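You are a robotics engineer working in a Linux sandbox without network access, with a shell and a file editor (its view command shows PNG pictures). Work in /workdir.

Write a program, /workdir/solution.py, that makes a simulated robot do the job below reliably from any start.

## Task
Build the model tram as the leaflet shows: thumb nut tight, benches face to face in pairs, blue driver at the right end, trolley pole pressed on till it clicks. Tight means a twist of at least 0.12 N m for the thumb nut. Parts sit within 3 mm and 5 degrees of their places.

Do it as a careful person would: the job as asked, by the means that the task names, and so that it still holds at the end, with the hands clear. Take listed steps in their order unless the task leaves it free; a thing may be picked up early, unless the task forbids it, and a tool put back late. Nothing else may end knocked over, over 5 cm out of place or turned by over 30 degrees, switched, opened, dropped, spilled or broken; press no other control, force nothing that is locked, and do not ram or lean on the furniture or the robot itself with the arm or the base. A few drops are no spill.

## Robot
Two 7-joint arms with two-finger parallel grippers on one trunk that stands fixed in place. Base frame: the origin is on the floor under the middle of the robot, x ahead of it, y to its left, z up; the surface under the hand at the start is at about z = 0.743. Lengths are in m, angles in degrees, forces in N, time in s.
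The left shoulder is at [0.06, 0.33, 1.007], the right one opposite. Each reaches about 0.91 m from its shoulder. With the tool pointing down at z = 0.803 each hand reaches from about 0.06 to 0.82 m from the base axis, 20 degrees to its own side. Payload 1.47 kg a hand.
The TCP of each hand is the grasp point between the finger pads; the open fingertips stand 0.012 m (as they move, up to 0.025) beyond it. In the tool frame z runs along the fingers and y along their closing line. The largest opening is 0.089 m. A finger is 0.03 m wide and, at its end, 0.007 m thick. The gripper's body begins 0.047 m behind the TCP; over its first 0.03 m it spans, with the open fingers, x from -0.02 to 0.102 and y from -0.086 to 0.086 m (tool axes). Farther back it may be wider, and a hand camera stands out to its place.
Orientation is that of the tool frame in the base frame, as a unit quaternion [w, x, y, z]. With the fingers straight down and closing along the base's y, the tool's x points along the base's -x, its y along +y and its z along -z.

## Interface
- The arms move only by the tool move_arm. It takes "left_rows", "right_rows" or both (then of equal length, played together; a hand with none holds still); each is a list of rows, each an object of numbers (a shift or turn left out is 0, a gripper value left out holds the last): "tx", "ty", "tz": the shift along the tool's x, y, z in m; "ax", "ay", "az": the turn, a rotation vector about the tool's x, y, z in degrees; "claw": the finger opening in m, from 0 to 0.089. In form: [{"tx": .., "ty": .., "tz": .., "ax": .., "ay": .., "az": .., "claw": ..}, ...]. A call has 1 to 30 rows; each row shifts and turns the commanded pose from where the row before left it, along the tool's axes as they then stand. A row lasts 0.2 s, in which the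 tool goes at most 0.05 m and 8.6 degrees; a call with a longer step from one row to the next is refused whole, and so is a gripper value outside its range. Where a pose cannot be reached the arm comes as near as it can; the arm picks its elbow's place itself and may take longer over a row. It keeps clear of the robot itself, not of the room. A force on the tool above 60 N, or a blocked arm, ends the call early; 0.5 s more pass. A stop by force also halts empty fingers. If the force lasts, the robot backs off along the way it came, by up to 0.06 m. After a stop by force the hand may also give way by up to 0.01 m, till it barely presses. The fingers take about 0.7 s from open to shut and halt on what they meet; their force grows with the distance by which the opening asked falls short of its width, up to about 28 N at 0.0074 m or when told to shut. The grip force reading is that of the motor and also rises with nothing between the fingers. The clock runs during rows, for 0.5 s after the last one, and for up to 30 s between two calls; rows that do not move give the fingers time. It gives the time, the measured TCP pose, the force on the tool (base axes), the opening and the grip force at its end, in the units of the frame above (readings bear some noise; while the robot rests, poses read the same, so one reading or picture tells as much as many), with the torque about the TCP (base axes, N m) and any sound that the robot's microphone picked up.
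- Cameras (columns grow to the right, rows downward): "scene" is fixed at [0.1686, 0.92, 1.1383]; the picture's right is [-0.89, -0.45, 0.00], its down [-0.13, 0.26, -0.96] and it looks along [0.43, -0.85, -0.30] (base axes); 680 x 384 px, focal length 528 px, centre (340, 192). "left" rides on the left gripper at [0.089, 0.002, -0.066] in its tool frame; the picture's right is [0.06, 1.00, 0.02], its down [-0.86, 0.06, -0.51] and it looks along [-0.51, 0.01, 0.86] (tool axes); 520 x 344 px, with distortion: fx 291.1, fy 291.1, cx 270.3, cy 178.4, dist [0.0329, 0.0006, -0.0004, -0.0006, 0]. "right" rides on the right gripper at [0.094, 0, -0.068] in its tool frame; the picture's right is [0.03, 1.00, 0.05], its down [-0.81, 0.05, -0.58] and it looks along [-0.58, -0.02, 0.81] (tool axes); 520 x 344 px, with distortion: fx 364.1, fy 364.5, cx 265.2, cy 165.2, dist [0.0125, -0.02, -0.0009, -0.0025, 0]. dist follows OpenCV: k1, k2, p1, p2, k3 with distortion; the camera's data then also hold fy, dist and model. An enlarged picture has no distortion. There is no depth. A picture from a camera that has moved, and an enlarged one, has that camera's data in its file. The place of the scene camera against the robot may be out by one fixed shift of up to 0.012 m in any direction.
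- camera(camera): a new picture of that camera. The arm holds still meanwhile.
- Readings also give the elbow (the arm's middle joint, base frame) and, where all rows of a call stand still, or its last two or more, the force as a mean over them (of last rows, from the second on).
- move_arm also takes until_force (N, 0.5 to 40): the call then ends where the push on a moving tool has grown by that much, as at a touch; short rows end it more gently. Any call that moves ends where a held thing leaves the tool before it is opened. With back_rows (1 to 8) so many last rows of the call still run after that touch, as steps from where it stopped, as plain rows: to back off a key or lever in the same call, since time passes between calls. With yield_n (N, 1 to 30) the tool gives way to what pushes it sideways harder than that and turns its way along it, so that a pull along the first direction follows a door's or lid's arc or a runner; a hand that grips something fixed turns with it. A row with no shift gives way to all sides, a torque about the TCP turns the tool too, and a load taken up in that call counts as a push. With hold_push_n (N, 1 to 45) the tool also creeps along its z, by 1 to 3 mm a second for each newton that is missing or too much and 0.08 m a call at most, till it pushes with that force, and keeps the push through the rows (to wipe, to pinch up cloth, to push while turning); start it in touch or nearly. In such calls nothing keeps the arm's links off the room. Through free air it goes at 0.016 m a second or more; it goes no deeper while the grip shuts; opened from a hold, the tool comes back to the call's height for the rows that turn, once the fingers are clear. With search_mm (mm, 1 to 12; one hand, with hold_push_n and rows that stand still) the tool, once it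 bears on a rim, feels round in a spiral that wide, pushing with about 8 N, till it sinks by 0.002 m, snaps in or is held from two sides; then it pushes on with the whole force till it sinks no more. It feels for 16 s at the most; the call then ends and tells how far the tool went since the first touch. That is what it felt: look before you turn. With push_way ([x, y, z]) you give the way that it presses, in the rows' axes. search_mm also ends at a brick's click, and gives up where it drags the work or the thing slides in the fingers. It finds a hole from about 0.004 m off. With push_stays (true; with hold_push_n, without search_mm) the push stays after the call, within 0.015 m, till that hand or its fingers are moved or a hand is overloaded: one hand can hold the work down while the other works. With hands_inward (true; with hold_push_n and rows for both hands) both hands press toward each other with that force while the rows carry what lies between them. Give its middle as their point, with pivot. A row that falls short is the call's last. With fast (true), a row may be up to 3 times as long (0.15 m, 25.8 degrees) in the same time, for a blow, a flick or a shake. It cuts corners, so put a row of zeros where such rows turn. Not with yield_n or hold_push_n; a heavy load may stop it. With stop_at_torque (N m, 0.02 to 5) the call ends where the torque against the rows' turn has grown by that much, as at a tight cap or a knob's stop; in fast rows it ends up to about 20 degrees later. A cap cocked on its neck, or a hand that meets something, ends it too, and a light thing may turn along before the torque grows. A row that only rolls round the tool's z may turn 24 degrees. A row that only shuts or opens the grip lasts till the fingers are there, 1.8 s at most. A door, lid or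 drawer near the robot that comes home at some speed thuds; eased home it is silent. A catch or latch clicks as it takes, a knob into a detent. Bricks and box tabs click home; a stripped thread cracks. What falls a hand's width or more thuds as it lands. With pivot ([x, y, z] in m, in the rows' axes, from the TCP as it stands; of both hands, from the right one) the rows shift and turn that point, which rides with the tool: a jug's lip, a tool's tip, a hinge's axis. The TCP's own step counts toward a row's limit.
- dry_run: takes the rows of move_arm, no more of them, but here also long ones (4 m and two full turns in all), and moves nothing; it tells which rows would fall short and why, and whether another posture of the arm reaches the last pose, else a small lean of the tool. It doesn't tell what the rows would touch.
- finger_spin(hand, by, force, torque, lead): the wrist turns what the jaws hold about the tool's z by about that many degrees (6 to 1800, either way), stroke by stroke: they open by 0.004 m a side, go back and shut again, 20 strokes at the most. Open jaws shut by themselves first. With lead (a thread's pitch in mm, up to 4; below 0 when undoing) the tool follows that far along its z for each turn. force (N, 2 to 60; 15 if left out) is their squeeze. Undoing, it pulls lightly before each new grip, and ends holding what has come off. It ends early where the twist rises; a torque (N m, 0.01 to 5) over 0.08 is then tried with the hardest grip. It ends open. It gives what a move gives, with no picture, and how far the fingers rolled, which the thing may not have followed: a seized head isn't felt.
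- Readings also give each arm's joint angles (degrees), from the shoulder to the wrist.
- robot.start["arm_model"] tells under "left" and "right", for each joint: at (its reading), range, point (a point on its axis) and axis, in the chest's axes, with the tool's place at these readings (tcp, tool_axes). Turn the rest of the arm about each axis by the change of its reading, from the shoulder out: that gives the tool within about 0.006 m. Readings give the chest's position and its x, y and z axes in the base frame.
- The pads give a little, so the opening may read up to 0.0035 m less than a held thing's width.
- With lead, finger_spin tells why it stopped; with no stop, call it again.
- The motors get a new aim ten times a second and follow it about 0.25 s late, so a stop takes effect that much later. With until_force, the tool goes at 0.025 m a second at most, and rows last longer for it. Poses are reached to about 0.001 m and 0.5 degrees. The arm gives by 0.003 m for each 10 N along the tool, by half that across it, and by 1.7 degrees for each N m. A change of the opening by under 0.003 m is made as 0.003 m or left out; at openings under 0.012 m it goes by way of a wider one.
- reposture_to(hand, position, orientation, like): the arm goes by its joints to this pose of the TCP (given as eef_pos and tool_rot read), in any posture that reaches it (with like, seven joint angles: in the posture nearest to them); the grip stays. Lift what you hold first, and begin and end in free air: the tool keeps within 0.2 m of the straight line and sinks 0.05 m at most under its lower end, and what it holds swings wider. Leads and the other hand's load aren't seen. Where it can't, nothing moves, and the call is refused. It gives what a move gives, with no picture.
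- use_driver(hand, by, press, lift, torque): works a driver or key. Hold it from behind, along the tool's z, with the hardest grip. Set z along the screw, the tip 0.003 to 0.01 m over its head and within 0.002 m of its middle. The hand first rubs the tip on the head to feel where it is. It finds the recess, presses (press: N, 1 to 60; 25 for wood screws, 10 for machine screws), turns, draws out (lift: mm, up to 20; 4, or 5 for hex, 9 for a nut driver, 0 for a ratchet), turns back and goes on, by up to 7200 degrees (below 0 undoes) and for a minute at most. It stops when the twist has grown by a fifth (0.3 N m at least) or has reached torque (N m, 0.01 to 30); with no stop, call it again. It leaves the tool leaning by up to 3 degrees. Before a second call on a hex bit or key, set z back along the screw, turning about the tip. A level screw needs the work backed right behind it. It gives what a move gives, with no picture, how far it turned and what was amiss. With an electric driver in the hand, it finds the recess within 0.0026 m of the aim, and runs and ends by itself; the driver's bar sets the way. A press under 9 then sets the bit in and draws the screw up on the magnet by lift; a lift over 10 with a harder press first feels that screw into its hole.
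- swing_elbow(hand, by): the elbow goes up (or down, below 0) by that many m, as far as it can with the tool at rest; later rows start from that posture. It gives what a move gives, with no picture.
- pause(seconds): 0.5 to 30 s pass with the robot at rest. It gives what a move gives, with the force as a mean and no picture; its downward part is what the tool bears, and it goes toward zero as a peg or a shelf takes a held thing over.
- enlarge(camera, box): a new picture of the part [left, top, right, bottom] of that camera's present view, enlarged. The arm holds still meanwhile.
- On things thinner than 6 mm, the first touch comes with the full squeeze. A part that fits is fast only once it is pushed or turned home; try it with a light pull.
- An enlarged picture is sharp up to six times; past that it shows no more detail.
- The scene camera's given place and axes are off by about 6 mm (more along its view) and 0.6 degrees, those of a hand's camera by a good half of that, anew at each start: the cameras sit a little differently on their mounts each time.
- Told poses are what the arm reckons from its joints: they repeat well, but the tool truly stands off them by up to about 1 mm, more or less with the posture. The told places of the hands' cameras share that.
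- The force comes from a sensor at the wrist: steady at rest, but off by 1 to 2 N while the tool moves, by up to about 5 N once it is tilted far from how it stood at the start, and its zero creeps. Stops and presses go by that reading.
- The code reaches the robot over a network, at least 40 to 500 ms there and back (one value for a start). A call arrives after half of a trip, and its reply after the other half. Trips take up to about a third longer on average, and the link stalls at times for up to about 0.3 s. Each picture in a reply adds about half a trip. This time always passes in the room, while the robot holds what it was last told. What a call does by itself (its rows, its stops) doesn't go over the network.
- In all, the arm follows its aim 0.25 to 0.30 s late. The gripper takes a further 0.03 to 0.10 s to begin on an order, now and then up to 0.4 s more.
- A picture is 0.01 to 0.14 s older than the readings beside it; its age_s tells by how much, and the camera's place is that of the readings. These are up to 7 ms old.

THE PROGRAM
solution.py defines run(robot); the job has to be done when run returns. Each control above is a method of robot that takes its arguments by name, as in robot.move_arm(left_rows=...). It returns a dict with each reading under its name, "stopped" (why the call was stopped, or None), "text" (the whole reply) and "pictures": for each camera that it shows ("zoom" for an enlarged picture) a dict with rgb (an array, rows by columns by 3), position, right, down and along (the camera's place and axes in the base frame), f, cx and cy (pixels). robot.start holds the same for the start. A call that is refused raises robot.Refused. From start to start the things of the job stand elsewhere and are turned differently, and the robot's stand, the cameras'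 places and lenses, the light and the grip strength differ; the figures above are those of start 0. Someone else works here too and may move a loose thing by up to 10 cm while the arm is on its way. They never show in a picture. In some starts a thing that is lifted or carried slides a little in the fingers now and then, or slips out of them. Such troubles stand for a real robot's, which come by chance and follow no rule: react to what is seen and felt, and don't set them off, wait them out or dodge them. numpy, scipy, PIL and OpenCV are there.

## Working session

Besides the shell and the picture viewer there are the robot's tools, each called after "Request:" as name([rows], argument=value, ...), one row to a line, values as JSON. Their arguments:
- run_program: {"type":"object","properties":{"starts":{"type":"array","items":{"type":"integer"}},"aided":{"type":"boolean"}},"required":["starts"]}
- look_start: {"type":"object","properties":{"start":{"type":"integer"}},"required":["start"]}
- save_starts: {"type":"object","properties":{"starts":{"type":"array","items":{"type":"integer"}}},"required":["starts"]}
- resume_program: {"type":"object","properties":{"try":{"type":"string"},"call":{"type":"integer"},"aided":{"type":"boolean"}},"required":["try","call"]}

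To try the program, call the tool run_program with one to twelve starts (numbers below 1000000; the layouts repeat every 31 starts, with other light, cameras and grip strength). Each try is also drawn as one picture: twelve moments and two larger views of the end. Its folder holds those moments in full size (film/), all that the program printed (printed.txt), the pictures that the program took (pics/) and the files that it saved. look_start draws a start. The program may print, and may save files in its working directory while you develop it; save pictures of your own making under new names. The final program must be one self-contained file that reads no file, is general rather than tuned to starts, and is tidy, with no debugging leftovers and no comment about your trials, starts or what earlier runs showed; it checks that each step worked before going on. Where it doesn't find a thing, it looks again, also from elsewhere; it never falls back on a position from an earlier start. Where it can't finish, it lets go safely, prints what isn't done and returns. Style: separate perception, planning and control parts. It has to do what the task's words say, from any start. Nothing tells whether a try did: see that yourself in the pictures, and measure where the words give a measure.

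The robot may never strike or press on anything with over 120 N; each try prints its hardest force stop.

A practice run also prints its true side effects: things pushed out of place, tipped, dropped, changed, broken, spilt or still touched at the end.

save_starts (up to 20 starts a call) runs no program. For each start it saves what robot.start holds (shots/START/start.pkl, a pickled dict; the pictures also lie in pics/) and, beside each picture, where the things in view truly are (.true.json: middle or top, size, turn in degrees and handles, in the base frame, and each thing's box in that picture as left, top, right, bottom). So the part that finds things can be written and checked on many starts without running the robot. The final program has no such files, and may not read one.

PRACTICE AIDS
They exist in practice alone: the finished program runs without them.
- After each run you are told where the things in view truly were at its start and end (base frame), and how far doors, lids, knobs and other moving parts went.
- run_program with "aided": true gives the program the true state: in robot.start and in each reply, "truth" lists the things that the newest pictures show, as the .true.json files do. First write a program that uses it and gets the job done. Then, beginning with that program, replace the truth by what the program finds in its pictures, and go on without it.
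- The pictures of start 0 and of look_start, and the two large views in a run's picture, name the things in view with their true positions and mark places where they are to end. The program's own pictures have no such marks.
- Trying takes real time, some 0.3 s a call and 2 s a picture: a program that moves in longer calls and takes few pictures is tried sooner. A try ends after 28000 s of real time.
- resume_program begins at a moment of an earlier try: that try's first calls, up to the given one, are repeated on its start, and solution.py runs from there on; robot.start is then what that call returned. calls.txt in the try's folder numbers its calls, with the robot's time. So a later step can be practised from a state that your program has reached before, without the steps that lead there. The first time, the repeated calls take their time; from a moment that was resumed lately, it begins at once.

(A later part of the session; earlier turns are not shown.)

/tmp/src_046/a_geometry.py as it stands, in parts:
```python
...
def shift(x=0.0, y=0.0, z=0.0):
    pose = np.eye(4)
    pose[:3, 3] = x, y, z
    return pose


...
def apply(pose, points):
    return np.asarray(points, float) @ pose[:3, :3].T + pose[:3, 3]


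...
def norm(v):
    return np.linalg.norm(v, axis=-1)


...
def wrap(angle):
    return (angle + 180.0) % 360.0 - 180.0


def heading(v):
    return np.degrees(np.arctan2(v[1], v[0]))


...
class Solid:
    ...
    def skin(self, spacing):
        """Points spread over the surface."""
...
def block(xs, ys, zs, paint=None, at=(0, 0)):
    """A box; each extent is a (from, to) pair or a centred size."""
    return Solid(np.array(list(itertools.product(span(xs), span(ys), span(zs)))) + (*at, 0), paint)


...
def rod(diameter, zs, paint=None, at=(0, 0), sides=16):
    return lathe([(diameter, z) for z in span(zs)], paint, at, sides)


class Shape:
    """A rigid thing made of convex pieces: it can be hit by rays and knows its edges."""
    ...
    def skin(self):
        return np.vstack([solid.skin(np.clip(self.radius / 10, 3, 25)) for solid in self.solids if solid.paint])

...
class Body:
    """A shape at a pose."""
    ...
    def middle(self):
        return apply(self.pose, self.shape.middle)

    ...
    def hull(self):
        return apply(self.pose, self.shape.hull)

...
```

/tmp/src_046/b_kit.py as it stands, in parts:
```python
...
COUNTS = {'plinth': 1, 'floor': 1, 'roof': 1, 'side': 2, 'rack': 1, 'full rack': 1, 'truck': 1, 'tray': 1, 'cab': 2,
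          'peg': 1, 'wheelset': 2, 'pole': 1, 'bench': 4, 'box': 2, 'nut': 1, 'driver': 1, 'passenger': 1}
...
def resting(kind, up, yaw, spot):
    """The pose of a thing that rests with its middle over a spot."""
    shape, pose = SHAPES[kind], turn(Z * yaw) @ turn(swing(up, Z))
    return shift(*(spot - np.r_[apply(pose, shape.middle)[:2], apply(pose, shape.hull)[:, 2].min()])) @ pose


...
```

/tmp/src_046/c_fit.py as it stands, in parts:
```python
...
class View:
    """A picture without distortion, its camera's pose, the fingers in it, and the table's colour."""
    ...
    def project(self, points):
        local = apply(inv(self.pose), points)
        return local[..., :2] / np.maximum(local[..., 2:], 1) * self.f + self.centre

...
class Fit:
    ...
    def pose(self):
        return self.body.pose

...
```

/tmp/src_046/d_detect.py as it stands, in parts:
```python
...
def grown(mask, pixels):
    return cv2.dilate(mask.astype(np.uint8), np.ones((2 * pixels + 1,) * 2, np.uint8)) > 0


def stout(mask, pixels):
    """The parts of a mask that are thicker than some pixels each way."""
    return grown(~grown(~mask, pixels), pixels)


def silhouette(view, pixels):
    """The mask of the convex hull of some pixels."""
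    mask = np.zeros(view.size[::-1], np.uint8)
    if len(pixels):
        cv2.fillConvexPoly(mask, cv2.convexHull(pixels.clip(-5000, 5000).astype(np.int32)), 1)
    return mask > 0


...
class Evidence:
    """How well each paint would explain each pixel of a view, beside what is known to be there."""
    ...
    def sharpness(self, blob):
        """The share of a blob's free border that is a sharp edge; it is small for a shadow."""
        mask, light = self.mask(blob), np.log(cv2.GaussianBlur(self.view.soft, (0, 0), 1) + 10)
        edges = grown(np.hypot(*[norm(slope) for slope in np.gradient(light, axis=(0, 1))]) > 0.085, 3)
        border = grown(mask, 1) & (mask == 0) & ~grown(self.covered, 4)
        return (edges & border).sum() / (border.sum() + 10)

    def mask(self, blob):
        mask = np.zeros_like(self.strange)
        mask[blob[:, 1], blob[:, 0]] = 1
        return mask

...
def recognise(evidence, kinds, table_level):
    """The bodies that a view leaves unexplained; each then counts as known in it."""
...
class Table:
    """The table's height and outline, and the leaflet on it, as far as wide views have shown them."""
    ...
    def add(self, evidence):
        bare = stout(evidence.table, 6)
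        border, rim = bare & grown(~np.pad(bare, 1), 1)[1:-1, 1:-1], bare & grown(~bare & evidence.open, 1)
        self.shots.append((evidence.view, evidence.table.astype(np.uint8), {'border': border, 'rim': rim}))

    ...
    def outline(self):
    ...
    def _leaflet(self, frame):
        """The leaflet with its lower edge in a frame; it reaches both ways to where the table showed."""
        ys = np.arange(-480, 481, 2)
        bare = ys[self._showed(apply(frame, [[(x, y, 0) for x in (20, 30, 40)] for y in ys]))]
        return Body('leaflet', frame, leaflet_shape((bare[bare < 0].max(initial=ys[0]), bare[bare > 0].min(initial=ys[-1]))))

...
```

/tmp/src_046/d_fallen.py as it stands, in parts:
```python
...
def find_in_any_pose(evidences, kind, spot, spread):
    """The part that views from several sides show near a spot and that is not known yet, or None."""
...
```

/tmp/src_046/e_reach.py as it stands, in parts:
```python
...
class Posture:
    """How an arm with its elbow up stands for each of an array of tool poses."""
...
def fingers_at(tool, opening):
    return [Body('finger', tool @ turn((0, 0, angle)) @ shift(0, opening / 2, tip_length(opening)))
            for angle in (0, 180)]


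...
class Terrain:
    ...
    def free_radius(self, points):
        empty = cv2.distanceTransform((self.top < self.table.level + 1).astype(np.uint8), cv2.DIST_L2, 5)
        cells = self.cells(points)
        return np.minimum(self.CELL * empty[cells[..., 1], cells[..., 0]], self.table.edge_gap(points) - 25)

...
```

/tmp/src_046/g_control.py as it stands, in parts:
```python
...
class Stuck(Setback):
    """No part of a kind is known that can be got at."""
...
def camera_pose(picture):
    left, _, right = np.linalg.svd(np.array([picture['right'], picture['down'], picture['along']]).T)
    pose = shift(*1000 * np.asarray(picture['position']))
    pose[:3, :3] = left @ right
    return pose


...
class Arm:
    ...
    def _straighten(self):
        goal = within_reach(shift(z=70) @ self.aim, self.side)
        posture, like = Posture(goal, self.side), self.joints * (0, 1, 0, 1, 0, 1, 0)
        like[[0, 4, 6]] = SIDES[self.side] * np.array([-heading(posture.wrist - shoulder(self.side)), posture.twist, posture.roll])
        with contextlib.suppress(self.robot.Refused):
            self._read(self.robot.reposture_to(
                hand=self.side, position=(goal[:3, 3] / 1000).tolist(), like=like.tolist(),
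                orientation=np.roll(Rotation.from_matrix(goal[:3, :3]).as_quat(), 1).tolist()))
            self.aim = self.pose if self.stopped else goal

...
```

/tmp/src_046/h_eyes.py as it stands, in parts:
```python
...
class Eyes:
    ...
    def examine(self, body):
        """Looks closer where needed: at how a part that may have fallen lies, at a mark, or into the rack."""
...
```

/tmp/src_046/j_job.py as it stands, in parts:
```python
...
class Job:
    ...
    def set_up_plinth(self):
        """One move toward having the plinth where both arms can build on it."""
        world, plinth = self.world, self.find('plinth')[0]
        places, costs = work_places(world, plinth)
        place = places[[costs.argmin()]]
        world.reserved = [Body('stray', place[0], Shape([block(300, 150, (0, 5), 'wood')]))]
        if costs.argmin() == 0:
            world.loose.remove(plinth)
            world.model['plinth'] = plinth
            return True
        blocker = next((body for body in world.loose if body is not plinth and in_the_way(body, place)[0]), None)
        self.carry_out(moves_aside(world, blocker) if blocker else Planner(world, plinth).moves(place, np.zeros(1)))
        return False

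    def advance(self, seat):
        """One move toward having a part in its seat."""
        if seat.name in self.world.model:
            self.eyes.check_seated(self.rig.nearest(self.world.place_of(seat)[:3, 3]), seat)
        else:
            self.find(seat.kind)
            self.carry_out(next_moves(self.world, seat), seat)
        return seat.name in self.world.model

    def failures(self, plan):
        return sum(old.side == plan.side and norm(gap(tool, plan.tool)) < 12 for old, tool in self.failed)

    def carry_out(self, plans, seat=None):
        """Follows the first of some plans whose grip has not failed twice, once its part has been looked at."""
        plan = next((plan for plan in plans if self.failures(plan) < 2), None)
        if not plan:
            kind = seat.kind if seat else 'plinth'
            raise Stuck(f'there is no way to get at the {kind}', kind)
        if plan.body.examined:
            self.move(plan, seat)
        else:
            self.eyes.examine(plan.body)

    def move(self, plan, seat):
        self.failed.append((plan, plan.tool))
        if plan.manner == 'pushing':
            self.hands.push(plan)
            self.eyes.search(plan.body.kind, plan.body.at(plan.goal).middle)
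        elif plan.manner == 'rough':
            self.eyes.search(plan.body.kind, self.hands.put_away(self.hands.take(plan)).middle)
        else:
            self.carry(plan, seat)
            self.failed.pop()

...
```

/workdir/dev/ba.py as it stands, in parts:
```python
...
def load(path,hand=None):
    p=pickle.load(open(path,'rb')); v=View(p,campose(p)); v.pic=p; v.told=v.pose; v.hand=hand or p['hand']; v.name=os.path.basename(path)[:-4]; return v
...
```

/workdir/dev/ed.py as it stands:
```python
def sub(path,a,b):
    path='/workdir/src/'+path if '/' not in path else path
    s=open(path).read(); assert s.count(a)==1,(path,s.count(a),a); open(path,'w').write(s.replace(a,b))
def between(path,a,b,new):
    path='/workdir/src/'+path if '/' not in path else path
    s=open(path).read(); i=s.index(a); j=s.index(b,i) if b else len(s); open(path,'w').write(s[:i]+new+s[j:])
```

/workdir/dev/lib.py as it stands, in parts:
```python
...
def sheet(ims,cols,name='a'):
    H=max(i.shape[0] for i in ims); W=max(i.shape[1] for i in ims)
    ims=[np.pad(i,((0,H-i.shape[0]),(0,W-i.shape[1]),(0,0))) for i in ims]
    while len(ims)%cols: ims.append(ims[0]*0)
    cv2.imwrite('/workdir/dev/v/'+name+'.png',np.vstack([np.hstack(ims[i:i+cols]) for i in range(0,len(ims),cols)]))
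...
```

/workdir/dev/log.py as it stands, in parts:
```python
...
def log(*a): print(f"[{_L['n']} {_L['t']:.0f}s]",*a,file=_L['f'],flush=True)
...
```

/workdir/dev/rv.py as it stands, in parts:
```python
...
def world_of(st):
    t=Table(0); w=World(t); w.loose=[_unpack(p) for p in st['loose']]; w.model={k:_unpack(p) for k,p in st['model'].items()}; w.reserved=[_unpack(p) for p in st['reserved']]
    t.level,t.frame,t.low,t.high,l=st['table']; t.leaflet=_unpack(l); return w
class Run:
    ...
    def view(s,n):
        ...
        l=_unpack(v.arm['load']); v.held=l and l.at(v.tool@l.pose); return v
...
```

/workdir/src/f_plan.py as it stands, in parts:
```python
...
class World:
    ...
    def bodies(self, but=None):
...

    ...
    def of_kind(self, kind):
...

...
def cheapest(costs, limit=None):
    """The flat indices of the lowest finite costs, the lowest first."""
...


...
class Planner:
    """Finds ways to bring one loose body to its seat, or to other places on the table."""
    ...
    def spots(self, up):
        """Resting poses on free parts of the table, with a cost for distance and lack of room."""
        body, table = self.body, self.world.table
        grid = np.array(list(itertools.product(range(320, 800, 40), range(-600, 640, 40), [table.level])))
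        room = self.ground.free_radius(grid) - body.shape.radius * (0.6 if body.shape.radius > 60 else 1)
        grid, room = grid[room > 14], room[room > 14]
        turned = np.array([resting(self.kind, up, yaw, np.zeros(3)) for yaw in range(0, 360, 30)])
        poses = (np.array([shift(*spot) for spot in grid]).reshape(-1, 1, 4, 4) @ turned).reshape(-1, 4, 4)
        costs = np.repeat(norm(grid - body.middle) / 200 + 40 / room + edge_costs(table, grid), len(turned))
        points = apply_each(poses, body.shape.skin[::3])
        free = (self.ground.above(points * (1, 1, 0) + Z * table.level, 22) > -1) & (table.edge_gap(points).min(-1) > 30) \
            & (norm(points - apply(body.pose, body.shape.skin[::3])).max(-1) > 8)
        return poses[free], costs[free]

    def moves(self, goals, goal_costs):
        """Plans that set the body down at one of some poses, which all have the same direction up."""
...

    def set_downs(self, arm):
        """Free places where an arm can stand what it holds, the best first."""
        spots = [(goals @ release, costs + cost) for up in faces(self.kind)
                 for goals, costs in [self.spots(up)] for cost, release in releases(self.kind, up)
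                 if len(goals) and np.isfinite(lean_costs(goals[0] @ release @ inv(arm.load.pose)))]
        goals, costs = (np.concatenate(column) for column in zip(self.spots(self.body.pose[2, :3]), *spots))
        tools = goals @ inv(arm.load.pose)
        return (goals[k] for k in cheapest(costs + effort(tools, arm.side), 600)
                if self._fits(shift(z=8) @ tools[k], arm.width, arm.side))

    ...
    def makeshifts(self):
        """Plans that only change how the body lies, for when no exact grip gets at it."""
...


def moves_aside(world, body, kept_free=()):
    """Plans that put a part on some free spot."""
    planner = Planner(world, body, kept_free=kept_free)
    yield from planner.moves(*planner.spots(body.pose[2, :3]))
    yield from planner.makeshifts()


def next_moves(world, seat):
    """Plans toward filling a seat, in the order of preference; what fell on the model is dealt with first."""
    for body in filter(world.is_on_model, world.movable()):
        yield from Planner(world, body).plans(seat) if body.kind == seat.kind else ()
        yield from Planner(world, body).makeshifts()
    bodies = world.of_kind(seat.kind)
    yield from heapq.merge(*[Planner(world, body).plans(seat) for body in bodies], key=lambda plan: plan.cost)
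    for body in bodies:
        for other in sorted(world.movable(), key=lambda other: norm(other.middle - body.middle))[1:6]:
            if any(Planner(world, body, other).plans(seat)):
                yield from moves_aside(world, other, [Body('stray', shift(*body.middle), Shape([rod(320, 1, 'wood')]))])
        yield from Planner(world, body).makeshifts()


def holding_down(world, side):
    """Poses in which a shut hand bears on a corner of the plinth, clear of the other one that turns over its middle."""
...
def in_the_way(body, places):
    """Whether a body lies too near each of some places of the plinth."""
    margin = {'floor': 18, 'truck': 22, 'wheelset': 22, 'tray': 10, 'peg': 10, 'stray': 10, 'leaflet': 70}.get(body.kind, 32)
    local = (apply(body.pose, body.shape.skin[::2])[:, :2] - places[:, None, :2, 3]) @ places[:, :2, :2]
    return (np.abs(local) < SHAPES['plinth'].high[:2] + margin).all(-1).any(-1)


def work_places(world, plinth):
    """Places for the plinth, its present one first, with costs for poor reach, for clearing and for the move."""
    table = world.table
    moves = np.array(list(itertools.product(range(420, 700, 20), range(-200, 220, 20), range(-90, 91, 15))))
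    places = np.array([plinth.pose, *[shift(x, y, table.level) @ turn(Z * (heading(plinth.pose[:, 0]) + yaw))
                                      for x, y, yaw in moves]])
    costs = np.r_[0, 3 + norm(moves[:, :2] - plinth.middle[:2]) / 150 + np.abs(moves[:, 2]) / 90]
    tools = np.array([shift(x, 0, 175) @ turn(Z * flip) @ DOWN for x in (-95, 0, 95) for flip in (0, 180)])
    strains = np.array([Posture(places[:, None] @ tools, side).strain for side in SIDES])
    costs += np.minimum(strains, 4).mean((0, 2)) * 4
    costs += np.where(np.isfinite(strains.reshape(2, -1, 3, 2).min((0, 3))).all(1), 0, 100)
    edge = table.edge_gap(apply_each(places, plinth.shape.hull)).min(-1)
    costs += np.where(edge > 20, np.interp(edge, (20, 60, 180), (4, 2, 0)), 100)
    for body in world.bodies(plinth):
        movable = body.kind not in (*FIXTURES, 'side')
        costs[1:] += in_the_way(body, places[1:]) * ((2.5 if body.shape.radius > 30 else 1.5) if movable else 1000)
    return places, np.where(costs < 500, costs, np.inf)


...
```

View /workdir/dev/v/a.png

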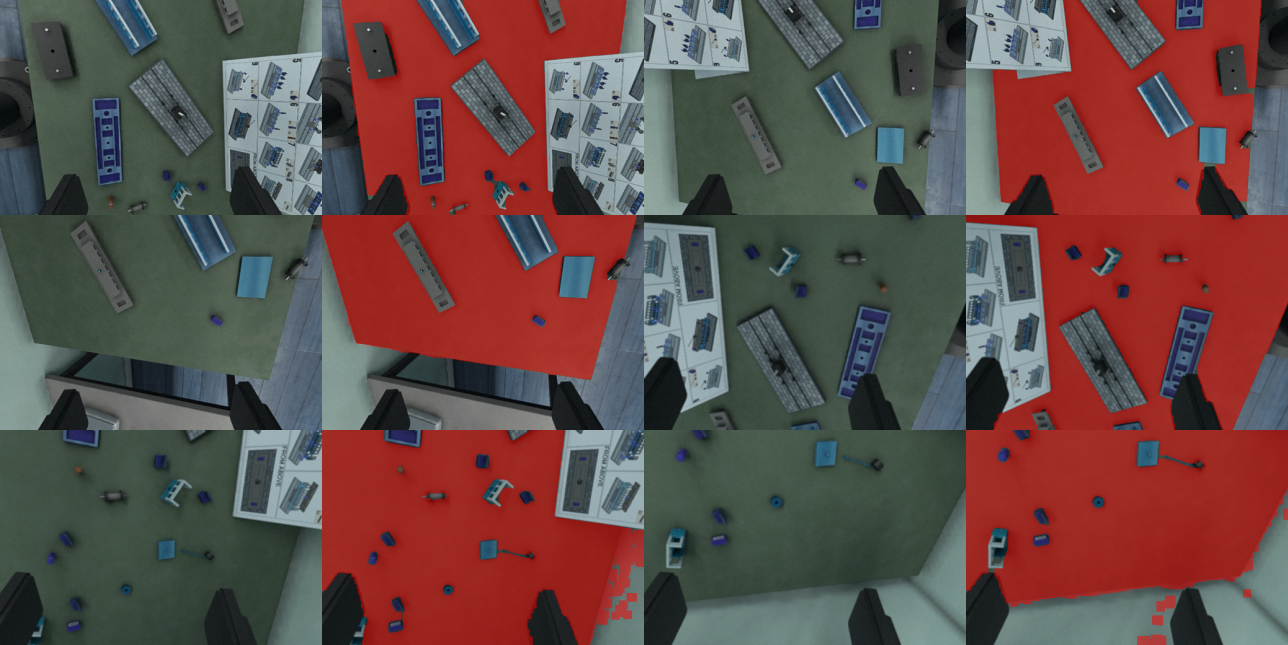

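```bash
cd /workdir/dev; cat > /tmp/e.py <<'E'
from ed import *
sub('d_detect.py','''def silhouette(view, pixels):''','''def largest_patch(mask):
    labels = cv2.connectedComponents(mask.astype(np.uint8))[1]
    return mask & (labels == np.bincount(labels[mask], minlength=1).argmax())


def steepness(view):
    """How fast the colour changes at each pixel, as a share of itself."""
    light = np.log(cv2.GaussianBlur(view.soft, (0, 0), 1) + 10)
    return np.hypot(*[norm(slope) for slope in np.gradient(light, axis=(0, 1))])


def silhouette(view, pixels):''')
sub('d_detect.py','''        mask, light = self.mask(blob), np.log(cv2.GaussianBlur(self.view.soft, (0, 0), 1) + 10)
        edges = grown(np.hypot(*[norm(slope) for slope in np.gradient(light, axis=(0, 1))]) > 0.085, 3)
''','''        mask, edges = self.mask(blob), grown(steepness(self.view) > 0.085, 3)
''')
sub('d_detect.py','''        bare = stout(evidence.table, 6)
        border, rim = bare & grown(~np.pad(bare, 1), 1)[1:-1, 1:-1], bare & grown(~bare & evidence.open, 1)
''','''        """Takes in a view. A wall may have the top's colour, so only the widest smooth area tells how far that reaches."""
        bare = stout(evidence.table, 6)
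        top = bare & grown(largest_patch(stout(bare & (steepness(evidence.view) < 0.03), 6)), 2)
        border, rim = top & grown(~np.pad(top, 1), 1)[1:-1, 1:-1], bare & grown(~bare & evidence.open, 1)
''')
E
python3 - < /tmp/e.py
cat > t34.py <<'E'
from rv import *
import json
def show(name,T):
    y0=apply(T.frame,(300,T.low[1],0))[1]; y1=apply(T.frame,(300,T.high[1],0))[1]
    print(f'{name:16s} yaw {heading(T.frame[:,0]):5.1f} right {y0:5.0f} left {y1:5.0f} width {T.high[1]-T.low[1]:5.0f} depth {T.high[0]:4.0f} leaflet',T.leaflet and T.leaflet.middle[:2].round(),T.leaflet and round(np.ptp(T.leaflet.shape.hull[:,1])))
d='/workdir/runs/046_start95/pics/'; greens={}; T=Table(736)
for k,n in enumerate(['038','048','054','065','076','080']):
    j=json.load(open(d+n+'_zoom.json')); j['rgb']=cv2.imread(d+n+'_zoom.png')[...,::-1].copy(); side='left' if k<3 else 'right'
    v=View(j,camera_pose(j),fingers_at(shift(z=3000),88),greens.get(side)); greens[side]=v.green; T.add(Evidence(v,[]))
T.outline(); show('95',T)
seen=set()
for dd in sorted(glob.glob('/workdir/runs/0[34]*_start*'),key=lambda s:(int(s.split('start')[1].split('_')[0])%31,s[::-1])):
    name=os.path.basename(dd); st=name.split('start')[1]
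    if st in seen or not os.path.exists(dd+'/views.pkl'): continue
    R=Run(name); ns=[n for n,m in R.meta.items() if m['tag']=='get_bearings'][-6:]
    if len(ns)<6: continue
    seen.add(st); T=Table(list(R.meta.values())[-1]['state']['table'][0])
    for n in ns: T.add(Evidence(R.view(n),[]))
    T.outline(); show(f'{int(st)%31} {name}',T)
E
python3 t34.py
```

```text
95               yaw  -2.5 right  -674 left   635 width  1310 depth  758 leaflet [911. -20.] 418
0 046_start93    yaw  -4.5 right  -587 left   656 width  1247 depth  511 leaflet [1014.   49.] 412
1 046_start94    yaw  -7.0 right  -779 left   515 width  1304 depth  767 leaflet [ 999. -124.] 438
3 034_start3     yaw   7.0 right  -503 left   784 width  1297 depth  750 leaflet [904. 263.] 418
4 034_start4     yaw  -4.0 right  -394 left   659 width  1056 depth  745 leaflet [952.  18.] 404
4 036_start35    yaw  -3.5 right  -644 left   657 width  1304 depth  761 leaflet [942.  20.] 404
5 034_start5     yaw   4.0 right  -455 left   586 width  1044 depth  739 leaflet [928. 270.] 446
5 036_start36    yaw   4.5 right  -450 left   851 width  1305 depth  759 leaflet [927. 268.] 454
6 034_start6     yaw  -5.0 right  -698 left   603 width  1305 depth  716 leaflet [950. -54.] 446
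6 036_start37    yaw  -4.5 right  -689 left   605 width  1298 depth  757 leaflet [952. -53.] 452
pictures 6 views 1
8 046_start101   yaw  -4.5 right  -709 left   579 width  1292 depth  762 leaflet [ 877. -205.] 456
8 036_start8     yaw  -5.0 right  -718 left   588 width  1310 depth  767 leaflet [ 877. -206.] 462
9 036_start9     yaw   1.5 right  -589 left   710 width  1300 depth  750 leaflet [969.  25.] 438
10 036_start10   yaw   2.5 right  -496 left   793 width  1290 depth  761 leaflet [992. 101.] 428
10 046_start103  yaw   2.5 right  -497 left   797 width  1295 depth  758 leaflet [997.  96.] 424
11 036_start11   yaw  -5.5 right  -754 left   548 width  1307 depth  765 leaflet [934. -61.] 418
11 046_start104  yaw  -5.0 right  -723 left   548 width  1276 depth  764 leaflet [927. -63.] 420
12 036_start12   yaw   1.5 right  -545 left   759 width  1305 depth  771 leaflet [994.  75.] 438
13 043_start13   yaw   0.5 right  -646 left   658 width  1304 depth  754 leaflet [933. -34.] 394
13 046_start106  yaw   0.0 right  -649 left   659 width  1308 depth  764 leaflet [935. -33.] 406
14 043_start14   yaw   3.0 right  -567 left   728 width  1297 depth  758 leaflet [934.  53.] 440
14 046_start107  yaw   3.0 right  -566 left   726 width  1294 depth  753 leaflet [933.  53.] 440
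15 043_start15   yaw  -6.0 right  -744 left   550 width  1302 depth  751 leaflet [ 884. -290.] 268
16 043_start16   yaw   3.5 right  -555 left   748 width  1305 depth  754 leaflet [920. 123.] 440
16 046_start109  yaw   3.5 right  -556 left   730 width  1289 depth  763 leaflet [921. 122.] 440
17 046_start110  yaw   1.0 right  -546 left   759 width  1305 depth  755 leaflet [923.  55.] 438
17 043_start17   yaw   1.0 right  -535 left   767 width  1301 depth  759 leaflet [923.  50.] 444
18 043_start18   yaw  -2.5 right  -718 left   592 width  1312 depth  769 leaflet [997. 101.] 254
19 045_start19   yaw   3.5 right  -507 left   789 width  1299 depth  759 leaflet [935. 132.] 418
20 045_start20   yaw   5.5 right  -554 left   743 width  1303 depth  754 leaflet [947.  91.] 440
21 045_start21   yaw  -6.0 right  -504 left   698 width  1209 depth  680 leaflet [989.  48.] 456
22 045_start22   yaw  -4.0 right  -384 left   621 width  1008 depth  764 leaflet [953. -46.] 410
23 045_start23   yaw  -4.0 right  -584 left   706 width  1293 depth  749 leaflet [930. -19.] 440
25 045_start25   yaw  -6.0 right  -613 left   685 width  1305 depth  752 leaflet [906.  48.] 396
26 045_start26   yaw   1.5 right  -394 left   660 width  1054 depth  752 leaflet [908. -28.] 440
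27 045_start27   yaw  -3.0 right  -561 left   736 width  1299 depth  751 leaflet [983.  76.] 406
28 045_start28   yaw   6.0 right  -470 left   828 width  1305 depth  758 leaflet [958. 157.] 422
29 045_start29   yaw  -4.5 right  -686 left   611 width  1301 depth  752 leaflet [1026.  -90.] 430
30 045_start30   yaw  -3.0 right  -595 left   701 width  1297 depth  758 leaflet [1021.   69.] 422
```

```bash
cd /workdir/dev; sed -i 's/steepness(evidence.view) < 0.03/steepness(evidence.view) < 0.06/' ../src/d_detect.py; python3 t34.py | awk '{print $1,$2,$8,$10,$12,$14,$15,$16,$17,$18}' | column -c 200
```

```text
bash: column: command not found
```

```bash
cd /workdir/dev; python3 t34.py > /tmp/o34; awk '{printf "%s w%s d%s l%s | ", $2,$10,$12,$NF}' /tmp/o34; head -1 /tmp/o34
```

```text
yaw wdepth dleaflet l418 | 046_start93 w1304 d710 l414 | 046_start94 w1305 d767 l438 | 034_start3 w1299 d751 l418 | 034_start4 w1304 d758 l404 | 036_start35 w1306 d762 l404 | 034_start5 w1307 d757 l446 | 036_start36 w1311 d759 l454 | 034_start6 w1307 d758 l446 | 036_start37 w1299 d758 l452 | 6 w d l1 | 046_start101 w1293 d763 l456 | 036_start8 w1311 d767 l462 | 036_start9 w1301 d750 l438 | 036_start10 w1291 d764 l428 | 046_start103 w1296 d759 l424 | 036_start11 w1309 d766 l418 | 046_start104 w1311 d766 l420 | 036_start12 w1305 d771 l438 | 043_start13 w1305 d755 l394 | 046_start106 w1309 d765 l406 | 043_start14 w1299 d760 l440 | 046_start107 w1295 d757 l440 | 043_start15 w1305 d754 l268 | 043_start16 w1307 d755 l440 | 046_start109 w1289 d764 l440 | 046_start110 w1310 d765 l438 | 043_start17 w1305 d761 l444 | 043_start18 w1312 d771 l254 | 045_start19 w1301 d759 l418 | 045_start20 w1306 d756 l440 | 045_start21 w1292 d747 l456 | 045_start22 w1301 d767 l410 | 045_start23 w1297 d753 l440 | 045_start25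 w1308 d752 l396 | 045_start26 w1300 d755 l440 | 045_start27 w1300 d752 l406 | 045_start28 w1307 d759 l422 | 045_start29 w1303 d758 l430 | 045_start30 w1300 d759 l422 | 95               yaw  -2.5 right  -680 left   638 width  1319 depth  760 leaflet [911. -20.] 418
```

```bash
cd /workdir/dev; cat > t35.py <<'E'
from rv import *
ims=[]
for name in sys.argv[1:]:
    R=Run(name); ns=[n for n,m in R.meta.items() if m['tag']=='get_bearings'][-6:]
    T=Table(list(R.meta.values())[-1]['state']['table'][0]); vs=[R.view(n) for n in ns]; es=[Evidence(v,[]) for v in vs]
    for e in es: T.add(e)
    T.outline()
    for v,e in zip(vs,es):
        im=(255*(v.rgb[...,::-1]/255.)**.7).astype('u1').copy(); im[e.table]=(im[e.table]*.5+(0,0,127)).astype('u1')
        h=T.leaflet.shape; p=v.project(apply(T.leaflet.pose,[(0,h.low[1],0),(0,h.high[1],0)])).astype(int); cv2.line(im,tuple(p[0]),tuple(p[1]),(255,255,0),2)
        ims.append(cv2.resize(im,None,fx=.6,fy=.6,interpolation=cv2.INTER_AREA))
sheet(ims,4)
E
python3 t35.py 043_start15 043_start18
```

```text
(no output)
```

View /workdir/dev/v/a.png

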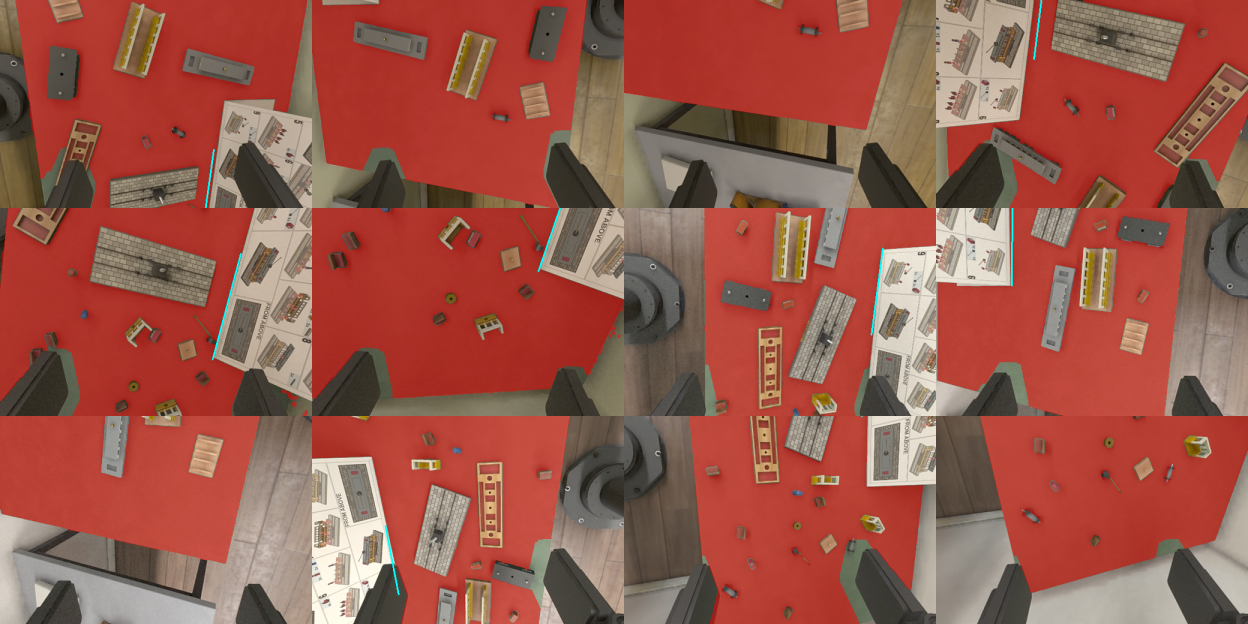

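```bash
cd /workdir/dev; cat > /tmp/e.py <<'E'
from ed import *
sub('d_detect.py',"(evidence.view, evidence.table.astype(np.uint8), {","(evidence.view, largest_patch(evidence.table).astype(np.uint8), {")
sub('g_control.py','''        posture, like = Posture(goal, self.side), self.joints * (0, 1, 0, 1, 0, 1, 0)
''','''        posture, like = Posture(goal, self.side), self.joints * (0, 1, 0, 1, 0, 1, 0)
        if abs(self.roll + wrap(posture.roll - self.roll)) > 168:
            return
''')
E
python3 - < /tmp/e.py; python3 t34.py > /tmp/o34; awk '{printf "%s l%s | ", $2,$NF}' /tmp/o34; cat t26.py; python3 sl.py 046_start94 | cut -c1-1500
```

```text
yaw l418 | 046_start93 l414 | 046_start94 l438 | 034_start3 l418 | 034_start4 l404 | 036_start35 l404 | 034_start5 l446 | 036_start36 l454 | 034_start6 l446 | 036_start37 l452 | 6 l1 | 046_start101 l456 | 036_start8 l462 | 036_start9 l438 | 036_start10 l428 | 046_start103 l424 | 036_start11 l418 | 046_start104 l420 | 036_start12 l438 | 043_start13 l394 | 046_start106 l406 | 043_start14 l440 | 046_start107 l440 | 043_start15 l268 | 043_start16 l440 | 046_start109 l440 | 046_start110 l438 | 043_start17 l444 | 043_start18 l254 | 045_start19 l418 | 045_start20 l440 | 045_start21 l456 | 045_start22 l410 | 045_start23 l442 | 045_start25 l396 | 045_start26 l440 | 045_start27 l406 | 045_start28 l422 | 045_start29 l430 | 045_start30 l422 | from rv import *
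def show(p): return p and f"{p.side} {p.body.kind} {p.body.middle.round()} {p.manner} c{p.cost:.1f} w{p.width} lean {angle_between(p.tool[:3,2],-Z):.0f} "+('seat' if p.goal is None else f"{'hand' if p.onward else 'to'} {p.goal[:3,3].round()} {p.goal[2,:3].round(1)}")
for a in sys.argv[1:]:
    name,n=a.split(':'); R=Run(name); n=int(n); w=world_of(R.states[n] if n in R.states else R.meta[n]['state']); seat=[s for s in SEATS if s.name not in w.model][0]; t=time.time()
    print(a,seat.name,[(b.kind,b.middle.round(),b.pose[2,:3].round(2)) for b in w.movable() if w.is_on_model(b)],'->',show(next(next_moves(w,seat),None)),f'{time.time()-t:.0f}s')
046_start94  |144 L:floor-ROUGH
  [157] SETBACK the left arm has no way to its goal 1
  [157] SETBACK the left arm has no way to its goal 2
  [157] SETBACK the left arm has no way to its goal 3
 |160 L:floor-ROUGH
  [169] SETBACK the left arm has no way to its goal 1
  [169] SETBACK the left arm has no way to its goal 2
  [169] SETBACK the left arm has no way to its goal 3
 |172 L:floor-ROUGH
  [182] SETBACK the left arm has no way to its goal 1
  [182] SETBACK the left arm has no way to its goal 2
  [182] SETBACK the left arm has no way to its goal 3
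 |185 L:floor-ROUGH
  [194] SETBACK the left arm has no way to its goal 1
  [194] SETBACK the left arm has no way to its goal 2
  [194] SETBACK the left arm has no way to its goal 3
 |197 R:floor-ROUGH
  [210] SETBACK the right arm has no way to its goal 1
  [210] SETBACK the right arm has no way to its goal 2
  [210] SETBACK the right arm has no way to its goal 3
 |213 R:floor-ROUGH
  [223] SETBACK the fingers did not close on the floor 1
 pin |239 R:floor-ROUGH
  [249] SETBACK the right arm has no way to its goal 1
  [249] SETBACK the right arm has no way to its goal 2
  [249] SETBACK the right arm has no way to its goal 3
 pin |264 R:floor-ROUGH
  [274] SETBACK the right arm has no way to its goal 1
  [274] SETBACK the right arm has no way to its goal 2
  [274] SETBACK the right arm has no way to its goal 3
 pin |289 L:floor-ROUGH
  [304] SETBACK the left arm has no way to its goal 1
  [304] SETBACK the left arm has no way to its goal 2
  [304] SETBACK the left arm has no way to its goal 3
 pin |324 L:floor-ROUGH
  [339] SETBACK the left arm has no way to its goal 1
  [339] SETBACK the left arm has no way to its goal 2
  [339] SETBACK the left arm has no way to its goal 3
 pin |357 L:floor-ROUGH
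  [380] END real 772 cpu 116 elbow -0.4789
```

```bash
cd /workdir/dev; sed -i 's/for x in (20, 30, 40)\] for y in ys/for x in (40, 50, 60)] for y in ys/' ../src/d_detect.py; python3 t34.py > /tmp/o34; awk '{printf "%s ", $NF}' /tmp/o34; echo; cat t10.py; python3 rv.py 046_start94 100-143 >/dev/null; python3 - <<'E'
from rv import *
R=Run('046_start94'); print([(n,m['tag'][:5]) for n,m in R.meta.items() if n<150 and m['f']<400])
n=max(n for n in R.meta if n<=144); w=world_of(R.meta[n]['state'])
for b in w.loose: print(b.kind,b.middle.round(),round(heading(b.pose[:,0])),end='; ')
E
grep -E "CAL|_calibrate" ../runs/046_start94/log.txt | sed 's/  */ /g' | tail -14
```

```text
420 414 438 424 412 412 452 460 464 452 1 462 468 438 428 426 420 424 442 394 408 444 438 428 440 442 436 444 462 418 450 460 408 444 400 444 410 426 430 426 
# planner over all layouts (truth only: no nut, pole, fixtures)
from t5 import *
def fake_world(s):
    B=true_bodies(s); z=[b for b in B if b.kind=='floor'][0].pose[2,3]
    T=Table(z); T.frame=shift(min(b.hull[:,0].min() for b in B)-30); T.low=np.array([0,min(-640,min(b.hull[:,1].min() for b in B)-70)]); T.high=np.array([760,max(640,max(b.hull[:,1].max() for b in B)+70)])
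    for b in B: b.pose[2,3]=z-b.shape.low[2]+(4 if b.kind=='side' else 0)
    W=World(T); W.loose=B; S=W.of_kind('side'); P=S[0].pose.copy(); P[:3,3]=(S[0].pose[:3,3]+S[1].pose[:3,3])/2-4*Z; B.append(Body('rack',P))
    return W
if __name__=='__main__':
  for s in map(int,sys.argv[1:]):
    t=time.time(); W=fake_world(s); pl=W.of_kind('plinth')[0]; out=[]
    places,costs=work_places(W,pl); k=costs.argmin()
    out.append(f'plinth {pl.middle[:2].round()} c{costs[0]:.1f}')
    if k:
        way=[b for b in W.loose if b is not pl and in_the_way(b,places[k:k+1])[0]]
        out.append(f'-> {places[k][:2,3]} c{costs[k]:.1f} clear {[b.kind for b in way]}')
        W.reserved=[Body('stray',places[k],Shape([block(300,150,(0,5),'wood')]))]
        for b in way:
            P=Planner(W,b); m=P.moves(*P.spots(Z))
            if m: b.pose=m[0].goal
            else: out.append('CANNOT CLEAR')
        m=Planner(W,pl).moves(places[k:k+1],np.zeros(1)); out.append(f'move {m[0].cost:.1f}' if m else 'NO MOVE'); pl.pose=places[k]; W.reserved=[]
    W.loose.remove(pl); W.model['plinth']=pl
    for seat in SEATS:
        txt=''
        for it in range(3):
            ps=[p for b in W.of_kind(seat.kind) for p in Planner(W,b).direct(seat)] or [p for b in W.of_kind(seat.kind) for p in itertools.islice(Planner(W,b).plans(seat),1)]
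            if not ps:
                if W.of_kind(seat.kind): txt+='NONE'
                break
            p=min(ps,key=lambda p:p.cost); txt+=p.side[0].upper()+f'{p.cost:.0f}'
            if p.goal is None or p.onward: W.loose.remove(p.body); txt+='H' if p.onward else ''; break
            txt+=f'(lean{angle_between((p.body.pose@p.grip)[:3,2],-Z):.0f})>'; p.body.pose=p.goal
        if '>' in txt or 'NONE' in txt or 'H' in txt: out.append(seat.kind+':'+txt)
        W.model[seat.name]=Body(seat.kind,W.place_of(seat))
    print(s,f'{time.time()-t:.0f}s',' '.join(out),flush=True)
[(13, 'get_b'), (23, 'get_b'), (26, 'get_b'), (33, 'get_b'), (43, 'get_b'), (47, 'get_b'), (53, '_cali'), (65, '_cali'), (77, '_cali'), (89, '_cali'), (99, 'scan'), (111, 'scan'), (115, 'scan'), (124, 'scan'), (129, 'scan'), (140, 'scan')]
rack [695. 176. 740.] 83; side [717. 173. 768.] 83; side [673. 178. 768.] -97; floor [ 576. -109.  739.] 91; roof [883. 251. 751.] 148; tray [577. 276. 739.] 109; truck [555.  65. 749.] -3; box [546. 171. 744.] 98; wheelset [704. 383. 746.] 101; plinth [ 739. -173.  767.] 82; box [ 838. -172.  744.] 100; cab [ 562. -544.  763.] 121; cab [ 619. -366.  763.] -86; driver [ 676. -343.  755.] -2; peg [ 767. -447.  743.] 10; bench [ 550. -463.  750.] 143; bench [ 505. -458.  750.] 151; bench [ 546. -321.  750.] 129; bench [ 503. -304.  750.] 2; pole [ 876. -454.  744.] -8; nut [ 649. -456.  742.] 10; passenger [ 482. -347.  755.] -7; wheelset [ 707. -586.  746.] 94; [68 102s] CAL right 734.89 [ 1.87 1.59 2.16 -0. -0.45 -0.01]
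[77 117s] fit _calibrate floor q=0.77 n=914 [ -7.51 -0.7 -13.46 -0. -0. 0.45]
[77 117s] fit _calibrate floor q=0.78 n=915 [ 0.11 0.1 -0.1 -0.17 -1.54 -0.08]
[80 121s] fit _calibrate floor q=0.80 n=922 [-3.54 1.28 2.33 0. 0. -0. ]
[80 121s] fit _calibrate floor q=0.81 n=926 [-0.1 -0.03 0.09 0.15 1.56 -0.05]
[83 125s] fit _calibrate floor q=0.94 n=1127 [11.22 4.67 -0.57 -0. -0. 0.08]
[83 125s] fit _calibrate floor q=0.94 n=1134 [ 0.06 0.12 -0.13 -0.27 -0.11 -0.13]
[86 128s] fit _calibrate floor q=0.90 n=1020 [-0.25 1.39 1.67 -0. 0. -0.04]
[86 128s] fit _calibrate floor q=0.93 n=1030 [-0.12 0.05 -0.2 -0.29 3.56 0.02]
[89 132s] fit _calibrate floor q=0.93 n=1077 [ 4.49 -8.99 -1.33 0. 0. -0.04]
[89 132s] fit _calibrate floor q=0.93 n=1135 [-0.02 -0.06 0.29 0.23 2.08 -0.03]
[94 139s] fit _calibrate floor q=0.89 n=1146 [ 1.83 -2.81 1.64 -0. -0. 0.03]
[94 139s] fit _calibrate floor q=0.89 n=1144 [-0.1 0.05 0.27 -0.33 0.05 -0.12]
[94 139s] CAL left 736.02 [ 7.18 -2.37 -9.07 -0.05 -0.09 0.56]
```

```bash
cd /workdir/dev; tail -3 ../runs/046_start95/calls.txt; cat > t36.py <<'E'
from rv import *
import resource, tracemalloc
def rss(): return resource.getrusage(resource.RUSAGE_SELF).ru_maxrss//1024
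R=Run('046_start94'); n=max(n for n in R.meta if n<=144); w=world_of(R.meta[n]['state']); print('start',rss())
pl=w.of_kind('plinth')[0]; print({b.kind:len(b.shape.skin) for b in w.bodies()})
tracemalloc.start()
def m(name,f):
    tracemalloc.reset_peak(); t=time.time(); r=f(); print(name,tracemalloc.get_traced_memory()[1]>>20,'MB',round(time.time()-t,1),'s'); return r
m('work',lambda:work_places(w,pl))
w.loose.remove(pl); w.model['plinth']=pl
m('hold',lambda:next(holding_down(w,'left'),None))
for kind in ('floor','side','bench','pole'):
    P=Planner(w,w.of_kind(kind)[0]); s=m('spots '+kind,lambda:P.spots(Z)); print(len(s[0])); m('moves',lambda:P.moves(*s))
v=R.view(99); e=m('evid',lambda:Evidence(v,[])); m('recog',lambda:recognise(e,list(COUNTS),735.5))
m('any',lambda:find_in_any_pose([e,e,e],'floor',np.array([576,-109,739.]),20))
print(rss())
E
python3 t36.py
```

```text
276 485.6 s move_arm
277 487.5 s move_arm
278 489.3 s move_arm
start 98
{'rack': 418, 'side': 294, 'floor': 441, 'roof': 414, 'tray': 442, 'truck': 487, 'box': 296, 'wheelset': 557, 'plinth': 609, 'cab': 955, 'driver': 262, 'peg': 520, 'bench': 469, 'pole': 151, 'nut': 180, 'passenger': 262, 'leaflet': 7508}
work 466 MB 1.8 s
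hold 136 MB 0.4 s
spots floor 30 MB 0.0 s
5
moves 29 MB 3.1 s
spots side 31 MB 0.0 s
21
moves 31 MB 14.0 s
spots bench 37 MB 0.0 s
523
moves 47 MB 10.3 s
spots pole 33 MB 0.0 s
32
moves 41 MB 8.5 s
evid 104 MB 0.2 s
recog 125 MB 15.8 s
any 142 MB 7.2 s
576
```

```bash
cd /workdir/dev; cat > /tmp/e.py <<'E'
from ed import *
sub('f_plan.py','''    local = (apply(body.pose, body.shape.skin[::2])[:, :2] - places[:, None, :2, 3]) @ places[:, :2, :2]
''','''    footprint = 4 * np.unique(np.rint(apply(body.pose, body.shape.skin[::2])[:, :2] / 4), axis=0)
    local = (footprint - places[:, None, :2, 3]) @ places[:, :2, :2]
''')
sub('f_plan.py','''        grid = np.array(list(itertools.product(range(320, 800, 40), range(-600, 640, 40), [table.level])))
        room = self.ground.free_radius(grid) - body.shape.radius * (0.6 if body.shape.radius > 60 else 1)
        grid, room = grid[room > 14], room[room > 14]
        turned = np.array([resting(self.kind, up, yaw, np.zeros(3)) for yaw in range(0, 360, 30)])
''','''        step, angle, half_width = (30, 15, 32) if body.shape.radius > 55 else (40, 30, body.shape.radius)
        grid = np.array(list(itertools.product(range(320, 850, step), range(-680, 700, step), [table.level])))
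        room = self.ground.free_radius(grid) - half_width
        grid, room = grid[room > 14], room[room > 14]
        turned = np.array([resting(self.kind, up, yaw, np.zeros(3)) for yaw in range(0, 360, angle)])
''')
sub('f_plan.py','''    return places, np.where(costs < 500, costs, np.inf)
''','''    return places[cheapest(np.where(costs < costs[0], costs, np.inf))]


def plinth_moves(world, plinth):
    """Plans toward having the plinth at a better place, which is kept free meanwhile; none once it stands well enough."""
    places = work_places(world, plinth)
    for _ in range(10):
        if len(places):
            place, places = places[:1], places[1:]
            world.reserved = [plinth_area(place[0])]
            blockers = [Planner(world, body) for body in world.loose if body is not plinth and in_the_way(body, place)[0]]
            for planner in sorted(blockers, key=lambda planner: -planner.body.shape.radius)[:1]:
                yield from planner.moves_aside()
                places = places[~in_the_way(planner.body, places)]
            yield from () if blockers else Planner(world, plinth).moves(place, np.zeros(1))


def plinth_area(pose):
    return Body('stray', pose, Shape([block(300, 150, (0, 5), 'wood')]))
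''')
sub('f_plan.py','''    """Places for the plinth, its present one first, with costs for poor reach, for clearing and for the move."""''',
'''    """The places that are worth moving the plinth to, the best first, judged by reach and by what has to be cleared."""''')
sub('f_plan.py','''def moves_aside(world, body, kept_free=()):
    """Plans that put a part on some free spot."""
    planner = Planner(world, body, kept_free=kept_free)
    yield from planner.moves(*planner.spots(body.pose[2, :3]))
    yield from planner.makeshifts()


''','')
sub('f_plan.py','''    def set_downs(self, arm):''','''    def moves_aside(self):
        """Plans that put the body on some free spot, the same way up."""
        return self.moves(*self.spots(self.body.pose[2, :3]))

    def set_downs(self, arm):''')
sub('f_plan.py','''                yield from moves_aside(world, other, [Body('stray', shift(*body.middle), Shape([rod(320, 1, 'wood')]))])
''','''                clearing = Planner(world, other, kept_free=[Body('stray', shift(*body.middle), Shape([rod(320, 1, 'wood')]))])
                yield from clearing.moves_aside()
                yield from clearing.makeshifts()
''')
between('j_job.py','''        places, costs = work_places(world, plinth)''','''    def advance(self, seat):''','''        if self.carry_out(plinth_moves(world, plinth)):
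            return False
        world.loose.remove(plinth)
        world.model['plinth'], world.reserved = plinth, [plinth_area(plinth.pose)]
        return True

''')
sub('j_job.py','''            self.carry_out(next_moves(self.world, seat), seat)
''','''            if not self.carry_out(next_moves(self.world, seat), seat):
                raise Stuck(f'there is no way to get at the {seat.kind}', seat.kind)
''')
between('j_job.py','''        """Follows the first of some plans whose''','''    def move(self, plan, seat):''','''        """Follows the first plan whose grip has not failed twice, once its part has been looked at; tells if there is one."""
        plan = next((plan for plan in plans if self.failures(plan) < 2), None)
        if plan and plan.body.examined:
            self.move(plan, seat)
        elif plan:
            self.eyes.examine(plan.body)
        return plan is not None

''')
E
cat ed.py; python3 - < /tmp/e.py; sed -n '/def set_up_plinth/,/def move/p' ../src/j_job.py
cat > t36.py <<'E'
from rv import *
import resource
def rss(): return resource.getrusage(resource.RUSAGE_SELF).ru_maxrss//1024
seen=set()
for dd in sorted(glob.glob('/workdir/runs/0[34]*_start*'),key=lambda s:(int(s.split('start')[1].split('_')[0])%31,-int(os.path.basename(s)[:3]))):
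    name=os.path.basename(dd); st=int(name.split('start')[1].split('_')[0])%31
    if st in seen or not os.path.exists(dd+'/views.pkl') or sys.argv[1:] and str(st) not in sys.argv: continue
    R=Run(name); ns=[n for n,m in R.meta.items() if m['tag']=='_read_mark']
    if not ns: continue
    seen.add(st); w=world_of(R.meta[ns[0]]['state']); pl=w.of_kind('plinth')[0]; out=[]; t=time.time()
    for _ in range(8):
        p=next(plinth_moves(w,pl),None)
        if not p: break
        out.append(f'{p.side[0]} {p.body.kind}>{p.goal[:2,3].round()} c{p.cost:.0f}'); p.body.pose=p.goal
    print(st,' '.join(out),f'{time.time()-t:.0f}s',rss(),flush=True)
E
python3 t36.py
```

```text
def sub(path,a,b):
    path='/workdir/src/'+path if '/' not in path else path
    s=open(path).read(); assert s.count(a)==1,(path,s.count(a),a); open(path,'w').write(s.replace(a,b))
def between(path,a,b,new):
    path='/workdir/src/'+path if '/' not in path else path
    s=open(path).read(); i=s.index(a); j=s.index(b,i) if b else len(s); open(path,'w').write(s[:i]+new+s[j:])
    def set_up_plinth(self):
        """One move toward having the plinth where both arms can build on it."""
        world, plinth = self.world, self.find('plinth')[0]
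        if self.carry_out(plinth_moves(world, plinth)):
            return False
        world.loose.remove(plinth)
        world.model['plinth'], world.reserved = plinth, [plinth_area(plinth.pose)]
        return True

    def advance(self, seat):
        """One move toward having a part in its seat."""
        if seat.name in self.world.model:
            self.eyes.check_seated(self.rig.nearest(self.world.place_of(seat)[:3, 3]), seat)
        else:
            self.find(seat.kind)
            if not self.carry_out(next_moves(self.world, seat), seat):
                raise Stuck(f'there is no way to get at the {seat.kind}', seat.kind)
        return seat.name in self.world.model

    def failures(self, plan):
        return sum(old.side == plan.side and norm(gap(tool, plan.tool)) < 12 for old, tool in self.failed)

    def carry_out(self, plans, seat=None):
        """Follows the first plan whose grip has not failed twice, once its part has been looked at; tells if there is one."""
        plan = next((plan for plan in plans if self.failures(plan) < 2), None)
        if plan and plan.body.examined:
            self.move(plan, seat)
        elif plan:
            self.eyes.examine(plan.body)
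        return plan is not None

    def move(self, plan, seat):
0 r plinth>[640.  40.] c2 2s 259
1 r floor>[ 620. -650.] c8 r plinth>[ 560. -120.] c1 3s 274
3 r passenger>[ 600. -200.] c2 r nut>[ 720. -280.] c3 l plinth>[600. 100.] c2 27s 294
4  1s 296Traceback (most recent call last):
  File "/workdir/dev/t36.py", line 10, in <module>
    seen.add(st); w=world_of(R.meta[ns[0]]['state']); pl=w.of_kind('plinth')[0]; out=[]; t=time.time()
                                                         ~~~~~~~~~~~~~~~~~~~^^^
IndexError: list index out of range
```

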